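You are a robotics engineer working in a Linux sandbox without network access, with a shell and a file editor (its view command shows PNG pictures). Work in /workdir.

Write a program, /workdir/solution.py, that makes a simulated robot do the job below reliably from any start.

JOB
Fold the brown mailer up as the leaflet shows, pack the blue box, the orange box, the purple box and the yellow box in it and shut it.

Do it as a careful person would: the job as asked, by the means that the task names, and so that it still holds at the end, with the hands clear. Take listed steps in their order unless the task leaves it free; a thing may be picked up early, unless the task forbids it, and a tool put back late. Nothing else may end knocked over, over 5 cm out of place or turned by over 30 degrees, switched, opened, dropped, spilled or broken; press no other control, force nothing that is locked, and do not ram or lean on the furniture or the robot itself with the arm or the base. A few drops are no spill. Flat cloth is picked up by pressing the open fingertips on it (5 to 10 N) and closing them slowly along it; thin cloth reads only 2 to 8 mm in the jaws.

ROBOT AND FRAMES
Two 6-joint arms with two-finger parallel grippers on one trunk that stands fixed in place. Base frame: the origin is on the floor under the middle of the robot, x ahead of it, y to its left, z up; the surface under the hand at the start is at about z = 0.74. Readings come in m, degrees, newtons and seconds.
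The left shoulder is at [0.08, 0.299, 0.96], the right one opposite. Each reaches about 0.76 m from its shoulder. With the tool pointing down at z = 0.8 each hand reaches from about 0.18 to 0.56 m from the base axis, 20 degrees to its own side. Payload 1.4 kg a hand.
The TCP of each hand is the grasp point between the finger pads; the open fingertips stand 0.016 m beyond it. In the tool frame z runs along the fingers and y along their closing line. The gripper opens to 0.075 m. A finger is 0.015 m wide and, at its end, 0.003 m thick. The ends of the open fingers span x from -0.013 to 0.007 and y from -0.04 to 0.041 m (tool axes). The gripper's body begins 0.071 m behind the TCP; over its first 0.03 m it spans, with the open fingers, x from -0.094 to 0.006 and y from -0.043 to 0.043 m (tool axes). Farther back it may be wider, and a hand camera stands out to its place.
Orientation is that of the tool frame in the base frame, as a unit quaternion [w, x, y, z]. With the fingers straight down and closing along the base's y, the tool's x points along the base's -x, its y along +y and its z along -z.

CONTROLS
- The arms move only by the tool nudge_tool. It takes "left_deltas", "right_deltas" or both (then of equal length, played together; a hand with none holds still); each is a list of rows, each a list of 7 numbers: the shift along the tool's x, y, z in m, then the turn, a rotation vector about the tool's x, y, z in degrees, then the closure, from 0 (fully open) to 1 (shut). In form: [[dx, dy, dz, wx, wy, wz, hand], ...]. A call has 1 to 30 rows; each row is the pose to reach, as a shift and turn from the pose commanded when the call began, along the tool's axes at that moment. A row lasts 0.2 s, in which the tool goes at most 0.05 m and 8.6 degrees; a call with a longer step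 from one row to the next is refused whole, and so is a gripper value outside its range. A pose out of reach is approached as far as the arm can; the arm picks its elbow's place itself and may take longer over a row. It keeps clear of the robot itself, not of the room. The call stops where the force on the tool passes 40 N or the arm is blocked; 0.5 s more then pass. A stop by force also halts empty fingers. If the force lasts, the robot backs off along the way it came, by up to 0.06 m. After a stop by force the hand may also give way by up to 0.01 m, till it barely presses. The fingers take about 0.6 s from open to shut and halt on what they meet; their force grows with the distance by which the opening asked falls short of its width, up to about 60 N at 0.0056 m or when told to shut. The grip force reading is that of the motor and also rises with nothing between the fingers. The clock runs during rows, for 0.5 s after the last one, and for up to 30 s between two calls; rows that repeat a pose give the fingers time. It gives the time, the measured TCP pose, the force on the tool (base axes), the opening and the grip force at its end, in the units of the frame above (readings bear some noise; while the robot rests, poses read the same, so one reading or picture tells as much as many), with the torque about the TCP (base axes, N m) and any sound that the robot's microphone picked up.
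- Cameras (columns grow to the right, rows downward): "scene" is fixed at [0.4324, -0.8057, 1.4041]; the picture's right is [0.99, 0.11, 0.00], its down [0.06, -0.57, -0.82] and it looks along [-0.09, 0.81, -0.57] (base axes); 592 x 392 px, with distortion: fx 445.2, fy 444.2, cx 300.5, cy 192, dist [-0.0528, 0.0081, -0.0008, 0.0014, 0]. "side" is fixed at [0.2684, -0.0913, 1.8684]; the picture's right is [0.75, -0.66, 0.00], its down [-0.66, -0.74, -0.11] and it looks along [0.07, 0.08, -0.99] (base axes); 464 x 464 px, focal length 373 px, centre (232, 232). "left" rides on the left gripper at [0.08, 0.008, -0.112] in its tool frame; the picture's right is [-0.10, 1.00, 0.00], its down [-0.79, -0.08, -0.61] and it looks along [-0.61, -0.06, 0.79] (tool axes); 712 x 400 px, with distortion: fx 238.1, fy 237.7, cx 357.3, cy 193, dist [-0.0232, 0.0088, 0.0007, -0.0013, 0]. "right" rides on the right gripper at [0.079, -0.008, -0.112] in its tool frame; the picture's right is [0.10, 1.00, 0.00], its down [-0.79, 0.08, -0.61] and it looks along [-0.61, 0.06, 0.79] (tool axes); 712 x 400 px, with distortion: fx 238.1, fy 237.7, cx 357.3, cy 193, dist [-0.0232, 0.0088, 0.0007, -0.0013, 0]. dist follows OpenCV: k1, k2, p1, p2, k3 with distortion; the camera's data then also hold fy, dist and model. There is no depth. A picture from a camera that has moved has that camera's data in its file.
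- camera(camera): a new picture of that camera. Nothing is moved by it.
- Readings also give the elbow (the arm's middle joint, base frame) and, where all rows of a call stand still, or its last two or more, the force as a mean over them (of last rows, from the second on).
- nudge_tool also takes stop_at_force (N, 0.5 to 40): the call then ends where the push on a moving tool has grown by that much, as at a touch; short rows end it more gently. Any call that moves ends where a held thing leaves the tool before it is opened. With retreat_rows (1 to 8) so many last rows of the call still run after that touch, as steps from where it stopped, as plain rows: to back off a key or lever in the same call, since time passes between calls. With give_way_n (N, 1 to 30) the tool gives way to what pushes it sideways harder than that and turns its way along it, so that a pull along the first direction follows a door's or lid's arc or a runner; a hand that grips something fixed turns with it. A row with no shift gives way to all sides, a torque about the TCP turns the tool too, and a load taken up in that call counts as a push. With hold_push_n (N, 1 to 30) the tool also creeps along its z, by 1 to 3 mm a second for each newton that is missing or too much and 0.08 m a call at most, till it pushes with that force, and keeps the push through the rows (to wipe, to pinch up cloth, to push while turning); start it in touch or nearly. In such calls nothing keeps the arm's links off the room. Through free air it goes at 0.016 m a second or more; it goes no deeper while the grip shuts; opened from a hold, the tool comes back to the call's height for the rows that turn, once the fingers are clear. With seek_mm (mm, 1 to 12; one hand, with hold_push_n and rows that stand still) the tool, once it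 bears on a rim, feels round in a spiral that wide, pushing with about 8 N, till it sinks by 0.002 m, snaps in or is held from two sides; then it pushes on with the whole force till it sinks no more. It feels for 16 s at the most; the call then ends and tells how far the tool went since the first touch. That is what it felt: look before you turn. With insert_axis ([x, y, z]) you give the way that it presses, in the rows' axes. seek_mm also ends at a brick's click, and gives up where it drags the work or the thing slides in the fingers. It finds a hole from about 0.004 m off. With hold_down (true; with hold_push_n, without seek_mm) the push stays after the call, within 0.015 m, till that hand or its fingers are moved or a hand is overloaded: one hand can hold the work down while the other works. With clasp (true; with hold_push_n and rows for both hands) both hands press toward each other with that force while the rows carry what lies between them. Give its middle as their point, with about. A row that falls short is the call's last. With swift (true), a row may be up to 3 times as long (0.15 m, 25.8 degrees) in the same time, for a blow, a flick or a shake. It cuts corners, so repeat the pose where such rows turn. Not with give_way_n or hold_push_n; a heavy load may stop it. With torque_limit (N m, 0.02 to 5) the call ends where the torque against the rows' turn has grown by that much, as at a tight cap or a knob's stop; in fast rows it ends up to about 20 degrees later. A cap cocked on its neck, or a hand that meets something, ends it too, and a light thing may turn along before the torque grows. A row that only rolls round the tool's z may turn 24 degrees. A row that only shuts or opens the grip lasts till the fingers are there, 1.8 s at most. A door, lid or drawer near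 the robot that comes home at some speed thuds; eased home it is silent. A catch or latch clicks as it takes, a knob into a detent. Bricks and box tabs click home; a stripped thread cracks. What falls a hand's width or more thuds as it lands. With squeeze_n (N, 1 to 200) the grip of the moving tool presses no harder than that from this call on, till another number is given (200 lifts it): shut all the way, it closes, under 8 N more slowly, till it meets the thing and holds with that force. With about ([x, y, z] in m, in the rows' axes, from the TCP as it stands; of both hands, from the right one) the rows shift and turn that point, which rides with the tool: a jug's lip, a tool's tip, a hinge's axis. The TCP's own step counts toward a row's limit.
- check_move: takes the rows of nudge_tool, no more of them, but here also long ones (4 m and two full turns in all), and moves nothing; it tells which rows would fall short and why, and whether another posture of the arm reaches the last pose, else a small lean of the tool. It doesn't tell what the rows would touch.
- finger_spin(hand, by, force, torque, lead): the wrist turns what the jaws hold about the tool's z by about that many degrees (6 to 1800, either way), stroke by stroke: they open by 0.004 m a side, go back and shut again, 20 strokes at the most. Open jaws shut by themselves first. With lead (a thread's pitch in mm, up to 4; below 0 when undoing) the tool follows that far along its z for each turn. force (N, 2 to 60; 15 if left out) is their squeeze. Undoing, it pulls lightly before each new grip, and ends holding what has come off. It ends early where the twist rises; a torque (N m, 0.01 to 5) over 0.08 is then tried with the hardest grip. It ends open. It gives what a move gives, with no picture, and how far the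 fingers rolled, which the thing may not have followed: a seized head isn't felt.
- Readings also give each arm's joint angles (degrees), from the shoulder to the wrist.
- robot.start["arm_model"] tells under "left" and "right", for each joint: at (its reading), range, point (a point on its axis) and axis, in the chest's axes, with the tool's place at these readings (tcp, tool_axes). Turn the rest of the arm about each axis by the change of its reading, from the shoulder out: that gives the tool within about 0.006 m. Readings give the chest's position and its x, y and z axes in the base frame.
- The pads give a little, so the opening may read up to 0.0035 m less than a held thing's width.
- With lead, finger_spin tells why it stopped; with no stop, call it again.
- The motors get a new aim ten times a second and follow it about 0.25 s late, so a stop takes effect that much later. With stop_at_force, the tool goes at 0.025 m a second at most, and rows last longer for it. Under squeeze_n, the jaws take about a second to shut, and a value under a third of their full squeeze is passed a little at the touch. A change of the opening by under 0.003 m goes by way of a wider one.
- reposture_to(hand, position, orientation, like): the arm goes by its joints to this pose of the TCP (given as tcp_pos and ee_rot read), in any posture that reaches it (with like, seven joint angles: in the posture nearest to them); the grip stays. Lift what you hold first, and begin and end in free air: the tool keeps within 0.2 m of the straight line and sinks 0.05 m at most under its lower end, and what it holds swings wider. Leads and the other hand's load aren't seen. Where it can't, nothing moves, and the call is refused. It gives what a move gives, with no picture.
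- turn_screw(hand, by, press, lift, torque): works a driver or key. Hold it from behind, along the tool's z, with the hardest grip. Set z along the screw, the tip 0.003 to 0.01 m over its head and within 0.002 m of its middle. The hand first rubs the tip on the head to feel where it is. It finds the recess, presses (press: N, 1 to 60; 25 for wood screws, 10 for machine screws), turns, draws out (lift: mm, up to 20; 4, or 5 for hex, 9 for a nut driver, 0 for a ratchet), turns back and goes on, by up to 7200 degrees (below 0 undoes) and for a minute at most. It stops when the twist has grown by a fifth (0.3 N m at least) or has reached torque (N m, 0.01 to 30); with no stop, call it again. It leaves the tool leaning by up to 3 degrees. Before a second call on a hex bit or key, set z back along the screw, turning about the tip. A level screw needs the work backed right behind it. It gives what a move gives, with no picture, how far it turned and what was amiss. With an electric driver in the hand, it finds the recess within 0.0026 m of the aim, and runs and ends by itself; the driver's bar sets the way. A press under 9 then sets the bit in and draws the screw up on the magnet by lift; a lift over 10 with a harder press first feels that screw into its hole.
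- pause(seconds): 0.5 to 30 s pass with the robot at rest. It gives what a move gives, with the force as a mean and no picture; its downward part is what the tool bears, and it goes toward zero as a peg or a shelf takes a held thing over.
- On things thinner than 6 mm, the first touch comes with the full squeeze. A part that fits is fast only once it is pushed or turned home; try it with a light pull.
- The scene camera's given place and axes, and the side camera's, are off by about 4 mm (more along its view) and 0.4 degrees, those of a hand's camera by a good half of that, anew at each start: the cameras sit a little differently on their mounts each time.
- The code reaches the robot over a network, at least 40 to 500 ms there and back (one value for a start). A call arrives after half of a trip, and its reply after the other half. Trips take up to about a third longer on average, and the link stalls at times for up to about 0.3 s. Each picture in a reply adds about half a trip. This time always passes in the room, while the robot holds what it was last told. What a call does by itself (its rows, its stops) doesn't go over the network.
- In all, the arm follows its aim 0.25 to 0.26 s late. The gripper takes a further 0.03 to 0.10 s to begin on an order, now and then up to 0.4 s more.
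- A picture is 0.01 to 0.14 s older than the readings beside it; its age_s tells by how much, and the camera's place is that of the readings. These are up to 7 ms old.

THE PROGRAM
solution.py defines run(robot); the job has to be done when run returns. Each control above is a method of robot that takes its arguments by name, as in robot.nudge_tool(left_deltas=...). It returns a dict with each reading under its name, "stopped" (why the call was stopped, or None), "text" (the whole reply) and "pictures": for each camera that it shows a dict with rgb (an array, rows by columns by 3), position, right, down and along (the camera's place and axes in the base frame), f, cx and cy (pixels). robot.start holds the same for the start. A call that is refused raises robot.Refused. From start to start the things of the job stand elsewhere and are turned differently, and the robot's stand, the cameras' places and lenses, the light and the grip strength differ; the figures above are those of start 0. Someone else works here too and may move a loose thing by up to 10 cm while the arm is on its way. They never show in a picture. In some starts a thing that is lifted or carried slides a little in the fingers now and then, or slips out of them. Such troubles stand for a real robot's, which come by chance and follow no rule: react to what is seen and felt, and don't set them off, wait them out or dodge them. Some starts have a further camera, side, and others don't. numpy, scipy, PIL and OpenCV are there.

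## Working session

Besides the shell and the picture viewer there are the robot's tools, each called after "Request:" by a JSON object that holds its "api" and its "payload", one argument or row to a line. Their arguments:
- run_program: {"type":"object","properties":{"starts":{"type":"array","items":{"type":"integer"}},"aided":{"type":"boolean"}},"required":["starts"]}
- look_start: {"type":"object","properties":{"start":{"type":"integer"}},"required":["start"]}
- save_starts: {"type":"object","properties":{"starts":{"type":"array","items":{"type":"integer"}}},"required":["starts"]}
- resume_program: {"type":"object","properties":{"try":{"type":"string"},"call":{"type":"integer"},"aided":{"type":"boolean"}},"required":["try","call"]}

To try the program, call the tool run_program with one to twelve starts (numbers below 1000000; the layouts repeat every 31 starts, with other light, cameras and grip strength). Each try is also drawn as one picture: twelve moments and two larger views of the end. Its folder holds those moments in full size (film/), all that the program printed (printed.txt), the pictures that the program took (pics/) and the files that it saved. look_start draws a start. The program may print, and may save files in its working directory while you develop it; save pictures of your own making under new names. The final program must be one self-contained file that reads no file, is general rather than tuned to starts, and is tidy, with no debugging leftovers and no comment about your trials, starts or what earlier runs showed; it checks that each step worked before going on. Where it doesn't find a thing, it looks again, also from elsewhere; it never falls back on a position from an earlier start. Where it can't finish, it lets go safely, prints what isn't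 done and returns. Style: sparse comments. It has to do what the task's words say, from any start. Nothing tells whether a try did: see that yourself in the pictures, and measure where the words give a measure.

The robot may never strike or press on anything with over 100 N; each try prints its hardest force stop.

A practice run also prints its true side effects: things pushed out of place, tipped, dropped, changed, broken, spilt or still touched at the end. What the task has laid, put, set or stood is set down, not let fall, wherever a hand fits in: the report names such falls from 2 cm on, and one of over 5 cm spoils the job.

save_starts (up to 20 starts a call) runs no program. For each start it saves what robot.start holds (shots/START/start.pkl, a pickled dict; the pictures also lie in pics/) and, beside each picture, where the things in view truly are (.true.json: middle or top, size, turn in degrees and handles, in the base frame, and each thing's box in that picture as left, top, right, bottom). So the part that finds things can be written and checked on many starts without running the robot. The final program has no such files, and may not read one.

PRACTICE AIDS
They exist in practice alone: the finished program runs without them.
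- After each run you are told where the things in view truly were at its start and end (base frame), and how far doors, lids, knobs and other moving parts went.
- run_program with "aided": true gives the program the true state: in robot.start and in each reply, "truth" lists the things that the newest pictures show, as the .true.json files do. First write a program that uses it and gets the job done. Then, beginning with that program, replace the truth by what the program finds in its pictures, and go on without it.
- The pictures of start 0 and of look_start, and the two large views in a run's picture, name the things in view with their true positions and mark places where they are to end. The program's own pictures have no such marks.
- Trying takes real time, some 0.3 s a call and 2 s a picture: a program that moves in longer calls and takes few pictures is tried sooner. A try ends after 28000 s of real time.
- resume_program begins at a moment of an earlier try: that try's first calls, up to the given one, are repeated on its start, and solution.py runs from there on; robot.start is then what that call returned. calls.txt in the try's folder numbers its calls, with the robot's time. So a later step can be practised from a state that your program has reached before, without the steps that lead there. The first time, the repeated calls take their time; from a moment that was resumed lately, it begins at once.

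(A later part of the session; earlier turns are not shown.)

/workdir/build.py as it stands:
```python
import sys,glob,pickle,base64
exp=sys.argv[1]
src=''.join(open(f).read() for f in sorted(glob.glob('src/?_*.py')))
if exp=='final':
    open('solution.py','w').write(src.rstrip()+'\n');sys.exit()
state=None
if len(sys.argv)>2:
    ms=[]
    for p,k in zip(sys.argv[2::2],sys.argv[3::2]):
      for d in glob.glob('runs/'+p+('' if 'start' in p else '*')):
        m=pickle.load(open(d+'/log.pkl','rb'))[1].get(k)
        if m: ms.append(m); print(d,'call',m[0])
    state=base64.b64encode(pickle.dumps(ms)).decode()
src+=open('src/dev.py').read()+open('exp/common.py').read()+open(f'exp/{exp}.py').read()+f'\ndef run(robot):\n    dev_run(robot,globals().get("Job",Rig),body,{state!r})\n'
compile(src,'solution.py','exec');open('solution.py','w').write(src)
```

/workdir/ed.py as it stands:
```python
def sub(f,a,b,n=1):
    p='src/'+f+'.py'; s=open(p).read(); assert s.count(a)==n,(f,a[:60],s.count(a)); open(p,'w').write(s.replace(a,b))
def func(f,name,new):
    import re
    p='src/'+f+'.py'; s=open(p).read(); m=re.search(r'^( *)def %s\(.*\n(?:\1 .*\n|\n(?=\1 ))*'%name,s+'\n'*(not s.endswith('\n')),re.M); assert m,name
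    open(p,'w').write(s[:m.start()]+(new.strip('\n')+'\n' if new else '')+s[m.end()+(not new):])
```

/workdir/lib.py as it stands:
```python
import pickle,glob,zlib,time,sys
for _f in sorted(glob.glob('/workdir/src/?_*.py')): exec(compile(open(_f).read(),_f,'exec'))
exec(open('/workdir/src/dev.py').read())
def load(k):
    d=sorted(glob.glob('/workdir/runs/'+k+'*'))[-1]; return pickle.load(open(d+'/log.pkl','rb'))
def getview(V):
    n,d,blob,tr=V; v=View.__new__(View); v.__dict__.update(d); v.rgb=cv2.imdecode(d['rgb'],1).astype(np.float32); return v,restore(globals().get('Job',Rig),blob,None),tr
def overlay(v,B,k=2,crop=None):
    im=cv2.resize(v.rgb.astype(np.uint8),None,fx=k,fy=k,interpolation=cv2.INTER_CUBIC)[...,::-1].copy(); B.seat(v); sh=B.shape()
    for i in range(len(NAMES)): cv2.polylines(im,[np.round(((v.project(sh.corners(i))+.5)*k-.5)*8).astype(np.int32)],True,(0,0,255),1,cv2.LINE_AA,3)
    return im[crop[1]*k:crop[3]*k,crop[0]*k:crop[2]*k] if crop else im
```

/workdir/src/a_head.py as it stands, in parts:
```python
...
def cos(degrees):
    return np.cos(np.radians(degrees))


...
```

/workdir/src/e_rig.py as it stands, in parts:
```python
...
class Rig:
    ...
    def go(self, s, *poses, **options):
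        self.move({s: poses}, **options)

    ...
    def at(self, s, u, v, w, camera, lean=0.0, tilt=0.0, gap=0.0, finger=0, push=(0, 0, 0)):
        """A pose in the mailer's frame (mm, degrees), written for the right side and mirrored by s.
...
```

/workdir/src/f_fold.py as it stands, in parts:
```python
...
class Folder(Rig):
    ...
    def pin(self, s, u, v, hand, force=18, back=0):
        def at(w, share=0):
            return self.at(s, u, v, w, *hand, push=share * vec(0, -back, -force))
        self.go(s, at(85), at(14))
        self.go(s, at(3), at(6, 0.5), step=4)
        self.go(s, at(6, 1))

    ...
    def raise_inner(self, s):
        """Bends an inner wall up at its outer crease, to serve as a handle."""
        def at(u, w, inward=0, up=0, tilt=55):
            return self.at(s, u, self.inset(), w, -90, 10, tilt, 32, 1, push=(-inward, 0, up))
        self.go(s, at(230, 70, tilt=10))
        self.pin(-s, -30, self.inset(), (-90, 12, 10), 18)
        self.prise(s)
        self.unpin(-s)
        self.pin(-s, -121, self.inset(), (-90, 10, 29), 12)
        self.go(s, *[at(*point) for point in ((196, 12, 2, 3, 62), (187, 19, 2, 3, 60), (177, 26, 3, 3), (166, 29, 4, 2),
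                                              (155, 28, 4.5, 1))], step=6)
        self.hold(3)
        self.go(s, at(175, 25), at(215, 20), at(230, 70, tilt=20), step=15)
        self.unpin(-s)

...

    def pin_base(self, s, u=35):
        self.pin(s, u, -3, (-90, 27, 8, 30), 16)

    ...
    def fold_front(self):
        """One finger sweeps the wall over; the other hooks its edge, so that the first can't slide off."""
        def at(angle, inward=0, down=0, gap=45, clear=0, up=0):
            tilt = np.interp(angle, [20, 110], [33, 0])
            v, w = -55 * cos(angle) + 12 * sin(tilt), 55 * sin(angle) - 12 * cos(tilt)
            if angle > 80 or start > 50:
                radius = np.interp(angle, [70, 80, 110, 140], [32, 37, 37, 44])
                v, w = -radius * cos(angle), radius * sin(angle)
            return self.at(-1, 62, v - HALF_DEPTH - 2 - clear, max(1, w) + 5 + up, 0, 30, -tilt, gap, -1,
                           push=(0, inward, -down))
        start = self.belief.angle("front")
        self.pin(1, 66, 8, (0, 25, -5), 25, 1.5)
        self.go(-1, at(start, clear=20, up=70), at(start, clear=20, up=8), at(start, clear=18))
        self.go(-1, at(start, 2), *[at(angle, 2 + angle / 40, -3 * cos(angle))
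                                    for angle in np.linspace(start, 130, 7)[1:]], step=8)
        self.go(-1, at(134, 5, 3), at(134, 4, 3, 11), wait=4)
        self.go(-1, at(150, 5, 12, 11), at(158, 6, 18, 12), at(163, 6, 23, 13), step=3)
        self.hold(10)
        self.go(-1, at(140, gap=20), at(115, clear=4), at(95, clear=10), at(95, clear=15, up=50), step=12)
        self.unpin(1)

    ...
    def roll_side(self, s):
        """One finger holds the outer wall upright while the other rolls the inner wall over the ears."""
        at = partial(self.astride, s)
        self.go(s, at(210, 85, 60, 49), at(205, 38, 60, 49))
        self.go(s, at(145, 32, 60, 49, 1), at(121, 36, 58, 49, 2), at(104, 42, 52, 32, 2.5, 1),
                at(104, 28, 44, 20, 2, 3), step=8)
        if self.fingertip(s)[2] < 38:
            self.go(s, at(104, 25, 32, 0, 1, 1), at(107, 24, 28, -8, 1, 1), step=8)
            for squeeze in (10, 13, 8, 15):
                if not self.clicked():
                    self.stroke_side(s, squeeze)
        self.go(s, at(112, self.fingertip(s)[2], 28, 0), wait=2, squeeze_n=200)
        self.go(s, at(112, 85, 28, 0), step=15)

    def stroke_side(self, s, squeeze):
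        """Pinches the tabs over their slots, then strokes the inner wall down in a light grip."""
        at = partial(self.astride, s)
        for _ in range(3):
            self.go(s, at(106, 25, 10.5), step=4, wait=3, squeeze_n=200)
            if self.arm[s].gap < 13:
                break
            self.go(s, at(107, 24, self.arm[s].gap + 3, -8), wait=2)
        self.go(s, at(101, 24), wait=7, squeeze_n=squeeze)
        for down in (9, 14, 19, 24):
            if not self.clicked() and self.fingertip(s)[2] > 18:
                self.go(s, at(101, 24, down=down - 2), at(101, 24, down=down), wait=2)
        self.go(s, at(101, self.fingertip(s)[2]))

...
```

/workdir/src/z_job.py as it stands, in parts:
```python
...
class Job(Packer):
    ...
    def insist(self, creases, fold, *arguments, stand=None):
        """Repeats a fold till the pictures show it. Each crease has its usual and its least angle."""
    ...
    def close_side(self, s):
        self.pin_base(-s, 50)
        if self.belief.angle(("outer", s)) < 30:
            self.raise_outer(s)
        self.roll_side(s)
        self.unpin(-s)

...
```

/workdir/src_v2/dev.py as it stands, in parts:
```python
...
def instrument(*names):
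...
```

```bash
cd /workdir && python3 - <<'EOF'
from ed import *
sub('f_fold','''radius = np.interp(angle, [70, 80, 110, 140], [32, 37, 37, 44])''','''radius = np.interp(angle, [110, 140], [29 if start > 50 else 37, 44])''')
sub('f_fold','''        self.go(-1, at(start, 2), *[at(angle, 2 + angle / 40, -3 * cos(angle))
                                    for angle in np.linspace(start, 130, 7)[1:]], step=8)''','''        self.go(-1, at(start, 2), *[at(angle, inward, -3 * cos(angle))
                                    for angle, inward in np.linspace((start, 2.8), (130, 5.2), 7)[1:]], step=8)''')
sub('f_fold','''    def pin_base(self, s, u=35):
        self.pin(s, u, -3, (-90, 27, 8, 30), 16)''','''    def pin_base(self, s, u=45):
        self.pin(s, u, -3, (-90, 27, 8, 10), 16)''')
sub('z_job','self.pin_base(-s, 50)','self.pin_base(-s, 60)')
sub('f_fold','at(107, 24, 28, -8, 1, 1)','at(107, 24, 28, -7, 1, 1)')
sub('f_fold','self.arm[s].gap + 3, -8)','self.arm[s].gap + 3, -7)')
sub('f_fold','(-90, 10, 29), 12)','(-90, 10, 29), 16)')
EOF
cat > exp/k1.py <<'EOF'
def body(r):
    instrument('observe','carry','fold_front','tuck_ears','square_walls','raise_outer','roll_side','press_side')
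    D.out=D.full
    r.insist({"front": (96, 88), ("front ear", 1): (-44, -90), ("front ear", -1): (-44, -90)}, r.fold_front)
EOF
python3 dry.py d3 .402 0 -90; python3 build.py k1 102_start85 265 102_start85 284
```

```text
== mark -1
12 roll_side:249 arms 49 [-26. -22. 190.][ 20. -12. 177.]
17 stroke_side:267 LEAD0.93 chest 34
18 stroke_side:267 LEAD0.85 chest 20
19 stroke_side:268 chest 25
== mark 1
39 stroke_side:267 LEAD0.93 chest 34
40 stroke_side:267 LEAD0.85 chest 20
41 stroke_side:268 chest 25
45 calls
runs/102_start85 call 265
runs/102_start85 call 284
```

Request:
{"api": "resume_program", "payload": {
  "try": "102_start85",
  "call": 265,
  "aided": true
}}

```text
start 85: the program ran to its end; ended at 582 s after 19 calls; force stops 0; side effects: none; picture: runs/103_start85/film.png
truly, at the start (base frame, m): brown mailer middle [0.471, 0.045, 0.741], turned -92.0 degrees; blue box middle [0.462, 0.346, 0.757], turned -92.0 degrees; brown mailer inside top [0.475, 0.044, 0.743], turned -92.0 degrees; orange box middle [0.62, 0.262, 0.754], turned 72.0 degrees; purple box middle [0.554, -0.219, 0.754], turned -12.0 degrees; yellow box middle [0.661, -0.149, 0.751], turned -161.0 degrees; brown mailer left front ear middle [0.392, 0.172, 0.741], turned to -0.0 degrees (shut 90.0, open 0.0); brown mailer left outer wall middle [0.475, 0.175, 0.741], turned to -0.0 degrees (shut 90.0, open 0.0); brown mailer left wall top middle [0.476, 0.206, 0.741], turned to 0.0 degrees (shut 90.0, open 0.0); brown mailer front wall middle [0.387, 0.047, 0.741], turned to 0.0 degrees (shut 90.0, open 0.0); brown mailer left inner wall middle [0.477, 0.237, 0.741], turned to 0.0 degrees (shut 90.0, open 0.0); brown mailer left back ear middle [0.557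, 0.167, 0.741], turned to 0.0 degrees (shut 90.0, open 0.0); brown mailer back wall middle [0.555, 0.042, 0.741], turned to -0.0 degrees (shut 90.0, open 0.0); brown mailer right front ear middle [0.384, -0.078, 0.741], turned to -0.0 degrees (shut 90.0, open 0.0); brown mailer right outer wall middle [0.467, -0.086, 0.741], turned to -0.0 degrees (shut 90.0, open 0.0); brown mailer left lid wing middle [0.642, 0.151, 0.741], turned to 0.0 degrees (shut 90.0, open 0.0)
truly, at the end (base frame, m): brown mailer middle [0.423, -0.003, 0.741], turned -91.0 degrees; blue box middle [0.378, 0.445, 0.757], turned 0.0 degrees; brown mailer inside top [0.427, -0.003, 0.743], turned -91.0 degrees; orange box middle [0.495, 0.438, 0.754], turned 151.0 degrees; purple box middle [0.359, -0.452, 0.754], turned -1.0 degrees; yellow box middle [0.487, -0.459, 0.751], turned -151.0 degrees; brown mailer right inner wall middle [0.421, -0.178, 0.771], turned to 5.0 degrees (shut 90.0, open 0.0); brown mailer left inner wall middle [0.425, 0.174, 0.77], turned to 1.3 degrees (shut 90.0, open 0.0); brown mailer left front ear middle [0.354, 0.115, 0.77], turned to -45.1 degrees (shut 90.0, open 0.0); brown mailer right front ear middle [0.351, -0.119, 0.77], turned to -45.1 degrees (shut 90.0, open 0.0); brown mailer left lid wing middle [0.497, 0.108, 0.851], turned to 0.5 degrees (shut 90.0, open 0.0); brown mailer left wall top middle [0.425, 0.157, 0.745], turned to 55.0 degrees (shut 90.0, open 0.0); brown mailer right wall top middle [0.421, -0.163, 0.744], turned to 55.6 degrees (shut 90.0, open 0.0); brown mailer right lid wing middle [0.494, -0.116, 0.851], turned to 0.1 degrees (shut 90.0, open 0.0); brown mailer left outer wall middle [0.425, 0.128, 0.742], turned to 0.1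 degrees (shut 90.0, open 0.0); brown mailer right outer wall middle [0.421, -0.134, 0.742], turned to 0.1 degrees (shut 90.0, open 0.0)
truly, parts that move: brown mailer left front ear turns from 90 (shut) to 0 (open) degrees: -0 at the start, -78.9 to 0.5 on the way, -45.1 at the end; brown mailer left outer wall turns from 90 (shut) to 0 (open) degrees: -0 at the start, -0.1 to 7.5 on the way, 0.1 at the end; brown mailer left wall top turns from 90 (shut) to 0 (open) degrees: 0 at the start, 0 to 100.2 on the way, 55 at the end; brown mailer front wall turns from 90 (shut) to 0 (open) degrees: 0 at the start, 0 to 161.5 on the way, 96.6 at the end; brown mailer left inner wall turns from 90 (shut) to 0 (open) degrees: 0 at the start, 0 to 14.6 on the way, 1.3 at the end; brown mailer left back ear turns from 90 (shut) to 0 (open) degrees: 0 at the start, -78.5 to 0.1 on the way, -43.5 at the end; brown mailer back wall turns from 90 (shut) to 0 (open) degrees: -0 at the start, -0 to 162.3 on the way, 82.2 at the end; brown mailer right front ear turns from 90 (shut) to 0 (open) degrees: -0 at the start, -78.9 to 1 on the way, -45.1 at the end
```

```bash
cd /workdir && d=$(ls -d runs/* | tail -1); echo $d; grep -v pic $d/full.txt | cut -c1-150 | head -40
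```

```text
runs/103_start85
-- fold_front
266 R(66 8 16.1)e(0 0 2)F(1 1 2)g0 M(6 7 1 y-1) B82 BL81 F78 rbe-43 ri5 rt56
267 R(67 8 6.7)e(1 0 1)F(-1 2 10)g0 
268 R(68 7 7.2)e(2 -1 1)F(0 1 22)g0 
269 L(-60 -83 35.2)e(2 0 2)F(0 0 2)g45 lt55
270 L(-60 -20 41.0)e(2 13 6)F(-2 -5 3)g45 F136 lbe-44 lfe-2 rfe-2
271 L(-56 -20 40.1)e(6 11 6)F(1 1 4)g11 F138 lfe-8 rfe-8
272 L(-54 -10 22.7)e(8 7 5)F(2 -6 21)g13 F161 lfe-79 rfe-79
274 L(-63 -72 82.1)e(-1 -1 -2)F(0 0 -3)g45 F97 lfe-45 rfe-45
275 R(67 8 83.6)e(1 0 -2)F(1 -1 -3)g0 
-- observe front ('front ear', 1) ('front ear', -1)
276 L(-161 -9 165.0)e(-1 1 0)F(0 -4 -1)g73 R(160 -12 164.7)e(0 -2 0)F(0 -4 -1)g75 
280 L(-184 -25 110.8)e(1 0 1)F(0 0 1)g50 R(185 -27 109.0)e(0 -2 -1)F(0 1 1)g50 
284 L(-184 -25 110.2)e(1 0 0)F(-1 1 2)g50 R(185 -27 109.0)e(0 -2 -1)F(-1 1 1)g50 
== mark end 284 real 85
```

```bash
cd /workdir && python3 - <<'EOF'
from ed import *
sub('f_fold','''        self.go(-1, at(start, 2), *[at(angle, inward, -3 * cos(angle))
                                    for angle, inward in np.linspace((start, 2.8), (130, 5.2), 7)[1:]], step=8)''','''        self.go(-1, at(start, 2), *[at(angle, 2.5 + (angle - start) / 36, -3 * cos(angle))
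                                    for angle in np.linspace(start, 130, 7)[1:]], step=8)''')
EOF
python3 build.py k1 102_start85 265 102_start85 284
```

```text
runs/102_start85 call 265
runs/102_start85 call 284
```

Request:
{"api": "resume_program", "payload": {
  "try": "102_start85",
  "call": 284,
  "aided": true
}}

```text
start 85: the program ran to its end; ended at 636 s after 19 calls; force stops 0; side effects: none; picture: runs/104_start85/film.png
truly, at the start (base frame, m): brown mailer middle [0.471, 0.045, 0.741], turned -92.0 degrees; blue box middle [0.462, 0.346, 0.757], turned -92.0 degrees; brown mailer inside top [0.475, 0.044, 0.743], turned -92.0 degrees; orange box middle [0.62, 0.262, 0.754], turned 72.0 degrees; purple box middle [0.554, -0.219, 0.754], turned -12.0 degrees; yellow box middle [0.661, -0.149, 0.751], turned -161.0 degrees; brown mailer left front ear middle [0.392, 0.172, 0.741], turned to -0.0 degrees (shut 90.0, open 0.0); brown mailer left outer wall middle [0.475, 0.175, 0.741], turned to -0.0 degrees (shut 90.0, open 0.0); brown mailer left wall top middle [0.476, 0.206, 0.741], turned to 0.0 degrees (shut 90.0, open 0.0); brown mailer front wall middle [0.387, 0.047, 0.741], turned to 0.0 degrees (shut 90.0, open 0.0); brown mailer left inner wall middle [0.477, 0.237, 0.741], turned to 0.0 degrees (shut 90.0, open 0.0); brown mailer left back ear middle [0.557, 0.167, 0.741], turned to 0.0 degrees (shut 90.0, open 0.0); brown mailer back wall middle [0.555, 0.042, 0.741], turned to -0.0 degrees (shut 90.0, open 0.0); brown mailer right front ear middle [0.384, -0.078, 0.741], turned to -0.0 degrees (shut 90.0, open 0.0); brown mailer right outer wall middle [0.467, -0.086, 0.741], turned to -0.0 degrees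 (shut 90.0, open 0.0); brown mailer left lid wing middle [0.642, 0.151, 0.741], turned to 0.0 degrees (shut 90.0, open 0.0)
truly, at the end (base frame, m): brown mailer middle [0.423, -0.003, 0.741], turned -91.0 degrees; blue box middle [0.378, 0.445, 0.757], turned 0.0 degrees; brown mailer inside top [0.427, -0.003, 0.743], turned -91.0 degrees; orange box middle [0.495, 0.438, 0.754], turned 151.0 degrees; purple box middle [0.359, -0.452, 0.754], turned -1.0 degrees; yellow box middle [0.487, -0.459, 0.751], turned -151.0 degrees; brown mailer left inner wall middle [0.425, 0.174, 0.77], turned to 1.2 degrees (shut 90.0, open 0.0); brown mailer right inner wall middle [0.421, -0.178, 0.771], turned to 5.0 degrees (shut 90.0, open 0.0); brown mailer left front ear middle [0.354, 0.116, 0.769], turned to -43.1 degrees (shut 90.0, open 0.0); brown mailer left wall top middle [0.425, 0.157, 0.744], turned to 55.0 degrees (shut 90.0, open 0.0); brown mailer right front ear middle [0.351, -0.12, 0.769], turned to -43.1 degrees (shut 90.0, open 0.0); brown mailer right wall top middle [0.421, -0.163, 0.745], turned to 55.5 degrees (shut 90.0, open 0.0); brown mailer left lid wing middle [0.497, 0.108, 0.851], turned to 0.5 degrees (shut 90.0, open 0.0); brown mailer right lid wing middle [0.494, -0.116, 0.851], turned to 0.1 degrees (shut 90.0, open 0.0); brown mailer left outer wall middle [0.425, 0.128, 0.742], turned to 0.1 degrees (shut 90.0, open 0.0); brown mailer right outer wall middle [0.421, -0.134, 0.742], turned to 0.1 degrees (shut 90.0, open 0.0)
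truly, parts that move: brown mailer left front ear turns from 90 (shut) to 0 (open) degrees: -0 at the start, -76 to -0 on the way, -43.1 at the end; brown mailer left outer wall turns from 90 (shut) to 0 (open) degrees: -0 at the start, -0 to 0.1 on the way, 0.1 at the end; brown mailer left wall top turns from 90 (shut) to 0 (open) degrees: 0 at the start, 0 to 55.1 on the way, 55 at the end; brown mailer front wall turns from 90 (shut) to 0 (open) degrees: 0 at the start, 0 to 160.1 on the way, 95.7 at the end; brown mailer left inner wall turns from 90 (shut) to 0 (open) degrees: 0 at the start, 0 to 1.3 on the way, 1.2 at the end; brown mailer left back ear turns from 90 (shut) to 0 (open) degrees: 0 at the start, -43.5 to 0 on the way, -43.5 at the end; brown mailer back wall turns from 90 (shut) to 0 (open) degrees: -0 at the start, -0 to 82.2 on the way, 82.2 at the end; brown mailer right front ear turns from 90 (shut) to 0 (open) degrees: -0 at the start, -76 to -0 on the way, -43.1 at the end
```

```bash
cd /workdir && d=$(ls -d runs/* | tail -1); echo $d; grep -v pic $d/full.txt | cut -c1-150 | head -11; cat src/g_carry.py
```

```text
runs/104_start85
-- fold_front
285 R(67 8 15.4)e(1 0 1)F(-1 0 2)g0 M(6 7 1 y-1) B82 BL81 F70 rbe-43 ri5 rt56
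286 R(67 8 6.3)e(1 0 0)F(0 0 10)g0 
287 R(68 7 6.8)e(2 -1 1)F(0 1 23)g0 
288 L(-59 -87 33.9)e(3 -1 2)F(-2 -1 2)g45 
289 L(-63 -39 31.8)e(-1 -6 -3)F(-1 -5 1)g45 F123 lt55
290 L(-62 -29 35.4)e(0 1 1)F(0 0 4)g12 F132
291 L(-59 -21 27.0)e(3 -4 9)F(1 -6 26)g14 F149 lfe-35 rfe-35
293 L(-63 -73 83.0)e(-1 -2 -1)F(0 1 -1)g45 F96 lfe-43 rfe-43
294 R(65 9 85.4)e(-1 1 -1)F(1 -1 -2)g0 
-- observe front ('front ear', 1) ('front ear', -1)


# ---------------------------------------------------------------- handling the boxes

CHEST = vec(-0.08, -0.44, 0.80), vec(0.168, 0.44, 0.85)
GRIP_DEPTH = 14 * MM
SQUEEZE = 35
MIDDLE = vec(0, 48, 0) * MM
# Inward corners of the blank's outline, each with the way to a free spot beside it.
FRONT_NOOK, BACK_NOOK = (162, -64, 16, -16), (162, 64, 16, 16)
WING_NOOK, FLAP_NOOK = (116, 116, 22, 9), (95, 219, 18, 16)
NOOK_PAIRS = [(WING_NOOK, WING_NOOK), (WING_NOOK, FRONT_NOOK), (FRONT_NOOK, WING_NOOK), (FLAP_NOOK, FRONT_NOOK),
              (FRONT_NOOK, FLAP_NOOK), (BACK_NOOK, FRONT_NOOK), (FRONT_NOOK, BACK_NOOK)]
PARKING = [(0.365, 0.45), (0.485, 0.45), (0.40, 0.52), (0.50, 0.51), (0.31, 0.50)]
SLOTS = {"orange": (-38, 23), "purple": (38, 23), "blue": (-29, -20), "yellow": (52, -20)}
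SURVEY = [(0.33, 0.42, 0.25, -90, 0), (0.40, 0.17, 0.27, -90, 15), (0.30, 0.27, 0.22, -90, -6)]


def hand_points(pose):
    """Points on the fingers, the rail that they run on, the camera and the wrist."""
    fingers = [(x, k * (pose.gap / 2 + back), -d) for d in (0, 12, 24, 36, 60) for k in (-1, 1)
               for x in (7, 0, -8 - 0.66 * d) for back in (0, 3 + 0.28 * d)]
    rail = [(x, y, z) for x in (-94, -44, 6) for y in (-43, 0, 43) for z in (-87, -101)]
    camera = [(x, y, z) for x in (50, 100) for y in (-20, 20) for z in (-115, -141)]
    wrist = [(x, y, -215) for x in (-78, -10) for y in (-34, 34)]
    return vec(fingers + rail + camera + wrist) * MM @ pose.R.T + pose.p


def distance(points, low, high):
    return np.linalg.norm(np.maximum(0, np.maximum(low - points, points - high)), axis=1).min()


def box_centre(name, place):
    return vec(place[0], place[1], TABLE + BOXES[name][0][2] / 2 * MM)


def suits_packing(s, R):
    return abs(R[2, 0]) < 0.3 and abs(R[2, 1]) < 0.1 and R[0, 0] + s * R[1, 0] < 0


class Packer(Folder):
    def __init__(self, robot):
        super().__init__(robot)
        self.boxes, self.taken = {}, {}

    def feasible(self, s, *poses):
        """Whether the arm can go straight through these poses, clear of the table and its own chest."""
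        arm, q = self.arm[s], self.arm[s].aim
        for pose in [poses[0]] + [a.toward(b, k / 4) for a, b in zip(poses, poses[1:]) for k in range(1, 5)]:
            points = hand_points(pose)
            if distance(points, *CHEST) < 0.033 or points[:, 2].min() < TABLE + min(0.001, pose.p[2] - TABLE - 0.007):
                return False
            q, miss = arm.solve(pose, q)
            if miss > 0.001:
                return False
        return True

    def clearance(self, points, skip=None):
        return min([distance((points - box_centre(name, place)) @ turn(Z, place[2]),
                             *np.outer([-0.5, 0.5], BOXES[name][0]) * MM)
                    for name, place in self.boxes.items() if name != skip], default=1)

    def grasps(self, s, name, upright=False):
        """Pairs of approach and grasp, the most upright first."""
        (length, width, height), place = BOXES[name][0], self.boxes[name]
        options = [(abs(lean) + 2 * abs(skew) + 2.5 * abs(tilt) + 35 * (way % 2) + 200 * abs(along), way, lean, skew,
                    tilt, along) for way in range(4) for lean in (0, 12, 24, 35, 45, 51, -12, -24, -35)
                   for skew in (0, -12, 12, -24, 24) for tilt in (0, -10, 10, -20, 20) for along in (0, -0.25, 0.25)
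                   if way % 2 == 0 or (length < OPEN - 10 and not (skew or along))]
        for _, way, lean, skew, tilt, along in sorted(options):
            R = attitude(place[2] + 90 * way + skew, lean, tilt)
            if upright and (way % 2 or not suits_packing(s, R)):
                continue
            p = box_centre(name, place) + turn(Z, place[2]) @ vec(along * length * MM, 0, height / 2 * MM - GRIP_DEPTH)
            gap = OPEN if way % 2 else min(OPEN, width + 20 + 0.6 * abs(skew) + 0.4 * abs(tilt))
            grasp = Pose(p + R[:, 2] * [0.006, 0.006, 0], R, gap)
            approach = grasp.shifted(0.05 * Z - R[:, 2] * [0.03, 0.03, 0])
            if self.clearance(hand_points(grasp), name) > 0.004 and self.feasible(s, grasp, approach):
                yield approach, grasp

    def settle(self, s, pose, **options):
        """Goes to a pose in free air and makes up for where the soft joints come to rest."""
        self.go(s, pose, **options)
        error = self.arm[s].pose().p - pose.p
        return np.clip(-error, -0.01, 0.01)

    def holds(self, s, name):
        return self.arm[s].gap > BOXES[name][0][1] - 6

    def check_grip(self, s, name):
        if not self.holds(s, name):
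            del self.taken[s]
            raise Failed(f"the {name} box slipped out")

    def release(self, s, play):
        pose = self.arm[s].goal.opened(min(OPEN, self.arm[s].gap + play))
        self.taken.pop(s, None)
        self.go(s, pose, wait=2, squeeze_n=200)
        return pose

    def let_go(self):
        """A box that is still held goes back to where it was taken."""
        for s in list(self.taken):
            pose, home = self.arm[s].pose().opened(0), self.taken.pop(s)
            with suppress(Failed):
                self.go(s, *[end.shifted((TABLE + 0.095 - end.p[2]) * Z) for end in (pose, home)], step=15)
                self.set_down(s, home)
        super().let_go()

    def spot(self, names, views):
        """Updates the places of the boxes that these pictures show; gives the names of the others."""
        found = {name: find_box(name, views, self.belief.shape()) for name in names}
        self.boxes.update({name: place for name, place in found.items() if place is not None})
        return [name for name in names if found[name] is None]

    def search(self, name):
        for stand in SURVEY:
            self.both(lambda s: [above(s, *stand)])
            if not self.spot([name], self.views(-1, 1, *self.fixed)):
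                return
        raise Failed(f"the {name} box is nowhere to be seen")

    def aside(self, s):
        return above(s, 0.37, 0.34, 0.13)

    def rake(self, s, name):
        """Draws a box that no grasp reaches toward the middle of the arm's range."""
        size, centre = vec(BOXES[name][0]) * MM, box_centre(name, self.boxes[name])
        way = unit((vec(0.42, -0.3 * s, 0) - centre) * [1, 1, 0])
        behind = 0.5 / abs(way @ turn(Z, self.boxes[name][2]) / size).max()
        bearing = np.degrees(np.arctan2(centre[1] + 0.3 * s, centre[0] - 0.06))
        hands = [attitude(180, lean) for lean in (-15, -30, -45)] + [
            attitude(bearing - 90 * s, 0, -s * tilt) for tilt in (30, 50, 60, 68)]
        for margin, R in [(margin, R) for margin in (0.018, 0.008, -0.005) for R in hands]:
            start = Pose(centre - (behind + margin) * way + (size[2] / 2 - GRIP_DEPTH * R[2, 2] ** 2) * Z, R, 0,
                         np.r_[-2 * Z, 0, 0, 0])
            end = Pose(start.p + 0.08 * way, R, 0, start.push)
            if self.feasible(s, start.shifted(0.03 * Z), start, end):
                self.go(s, end.shifted(0.05 * Z), start.shifted(0.03 * Z))
                return self.go(s, start, end, end.shifted(0.05 * Z), step=8)

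    def pick(self, name):
        """Grips a box where a last look shows it; gives the side of the hand."""
        for _ in range(6):
            before = self.boxes[name]
            s = 1 if before[1] < 0 else -1
            self.go(s, self.aside(s))
            approach, grasp = next(self.grasps(s, name, True), None) or next(self.grasps(s, name), (None, None))
            if grasp:
                self.go(s, approach)
            else:
                self.rake(s, name)
            if not grasp or self.spot([name], self.views(s)):
                self.search(name)
                continue
            shift = box_centre(name, self.boxes[name]) - box_centre(name, before)
            twist = wrap(self.boxes[name][2] - before[2], 180)
            if np.linalg.norm(shift) > 0.015 or abs(twist) > 12:
                continue
            grasp = grasp.turned(box_centre(name, before), Z, twist).shifted(shift)
            grasp = grasp.shifted(self.settle(s, grasp.shifted(0.03 * Z), step=10))
            self.go(s, grasp.shifted(0.028 * Z), grasp, step=8)
            self.go(s, grasp.opened(0), wait=4, squeeze_n=SQUEEZE)
            if self.holds(s, name):
                self.boxes[name][2] += wrap(np.degrees(np.arctan2(*grasp.R[1::-1, 1])) - self.boxes[name][2], 90)
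                self.taken[s] = self.arm[s].pose().opened(0)
                return s
            self.go(s, grasp, grasp, approach, squeeze_n=200)
        raise Failed(f"the {name} box could not be gripped")

    def set_down(self, s, pose):
        pose = pose.shifted(self.settle(s, pose.shifted(0.012 * Z), step=10))
        self.go(s, pose.shifted(-0.002 * Z), step=4)
        self.go(s, self.release(s, 14).shifted(0.075 * Z), step=10)

    def park(self, s, name):
        """Sets a held box down at the side, out of the way of the folding."""
        held, centre = self.taken[s], box_centre(name, self.boxes[name])
        spots = [vec(x, -s * y, centre[2]) for x, y in PARKING]
        for spot in [spot for spot in spots if self.clearance(spot[None], name) > 0.058]:
            for yaw in (0, 180, 30, -30, 150, -150, 60, -60, 120, -120, 90, -90):
                down = held.turned(centre, Z, wrap(yaw - self.boxes[name][2])).shifted(spot - centre)
                way = [held.shifted(0.045 * Z), down.shifted(0.045 * Z)]
                if self.clearance(hand_points(down), name) > 0.015 and self.feasible(s, way[0].toward(way[1], 0.1),
                                                                                    way[1], down):
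                    self.go(s, *way, step=18)
                    self.check_grip(s, name)
                    self.set_down(s, down)
                    self.boxes[name] = vec(*spot[:2], yaw)
                    return self.go(s, self.aside(s))
        raise Failed(f"there is no room to set the {name} box aside")

    def lower_in(self, s, name, middle, lean):
        """Lowers a held box into its place in the mailer and lets go, unless it meets something on the way."""
        u, v = SLOTS[name]

        def at(u, v, bottom, tilt=0):
            pose = self.at(s, s * u, v, bottom + BOXES[name][0][2] / 2, 0, lean, tilt)
            return pose.shifted(-pose.R @ middle)
        tilt = -5 * (v > 0)
        self.go(s, at(s * 200, -15, 74), at(u, -15, 74), step=18)
        fix = self.settle(s, at(u, v, 66, tilt), step=10)
        for bottom in (42, 20, 6):
            self.go(s, at(u, v, bottom, tilt).shifted(fix), step=6)
            if not self.holds(s, name) or self.arm[s].pose().p[2] > at(u, v, bottom + 11, tilt).p[2]:
                self.go(s, at(u, v, 74, tilt), at(u, -15, 74), at(s * 215, -15, 74), step=15)
                self.check_grip(s, name)
                raise Failed(f"the {name} box met something")
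        self.go(s, at(u, v, 2, tilt).shifted(fix), step=4)
        pose = self.release(s, 8)
        self.go(s, pose.shifted(0.05 * Z), at(u, -15, 70).opened(pose.gap), step=10)
        self.go(s, at(s * 170, -20, 80).opened(pose.gap))

    def poke(self, s, points):
        """Poses that lead the shut fingertips along points on the table. A slight lean would ride up on card."""
        for camera, lean, tilt in ((-90, 0, 0), (-50, 32, 0), (-60, 42, 0), (-60, 54, 0), (0, 0, 0), (0, 0, 14)):
            R = attitude(s * (camera - 90), lean, s * tilt)
            poses = [Pose(point - R[:, 0] * 0.003 * (lean > 0), R) for point in points]
            if self.feasible(s, poses[0].shifted(0.04 * Z), *poses, poses[-1].shifted(0.04 * Z)):
                return poses

    def cage(self, pairs, shift, twist, nearest):
        """Ways for the two hands to enter opposite nooks of the blank's outline and take it along."""
        shape = self.belief.shape()
        middle = shape.place(0, MIDDLE)
        for k, pair in [(k, pair) for pair in pairs for k in (1, -1)]:
            tracks = {}
            for s, (u, v, du, dv) in zip((-1, 1), pair):
                entry, nook = (shape.place(0, vec(k * s * (u + out * du), v + out * dv, 0) * MM) for out in (1, 0))
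                tracks[s] = vec([entry] + [middle + share * shift + turn(Z, share * twist) @ (nook - middle)
                                           for share in (0, 0.2, 0.4, 0.6, 0.8, 0.95, 1)])
            if (tracks[-1] - tracks[1])[:, 1].min() > 0.08 and min(t[:, 0].min() for t in tracks.values()) > nearest:
                ways = {s: self.poke(s, track) for s, track in tracks.items()}
                if all(ways.values()) and min(cdist(hand_points(a), hand_points(b)).min()
                                              for a, b in zip(*ways.values())) > 0.07:
                    return pair, ways

    def drag(self, ways):
        def at(s, i, clasp=3.0, pull=0 * X):
            inward = unit((ways[-s][i].p - ways[s][i].p) * [1, 1, 0])
            return Pose(ways[s][i].p, ways[s][i].R, 0, np.r_[pull + clasp * inward - 4.5 * Z, 0, 0, 0])
        self.both(lambda s: [ways[s][0].shifted(0.05 * Z), ways[s][0].shifted(0.012 * Z)])
        self.both(lambda s: [ways[s][0], at(s, 0, 0)], step=4)
        self.both(lambda s: [at(s, 1, 2, 3.5 * unit(ways[s][1].p - ways[s][0].p))], step=4)
        seat = {s: arm.pose().p - ways[s][1].p for s, arm in self.arm.items()}
        spread = {s: (seat[s] - seat[-s]) / 2 for s in seat}
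        pull = {s: 3 * unit(way[2].p - way[1].p) for s, way in ways.items()}
        for i in (2, 3, 4, 5, 6, 7, 7):
            self.both(lambda s: [at(s, i, pull=pull[s])], step=8)
            for s, arm in self.arm.items():
                pull[s] = np.clip(pull[s] + 130 * (ways[s][i].p + spread[s] - arm.pose().p) * [1, 1, 0], -6, 6)
        reached = {s: arm.pose().opened(0) for s, arm in self.arm.items()}
        away = {s: 0.01 * unit(reached[s].p - reached[-s].p) for s in reached}
        self.both(lambda s: [reached[s], reached[s].shifted(away[s] + 0.008 * Z), reached[s].shifted(away[s] + 0.05 * Z)],
                  step=10)
```

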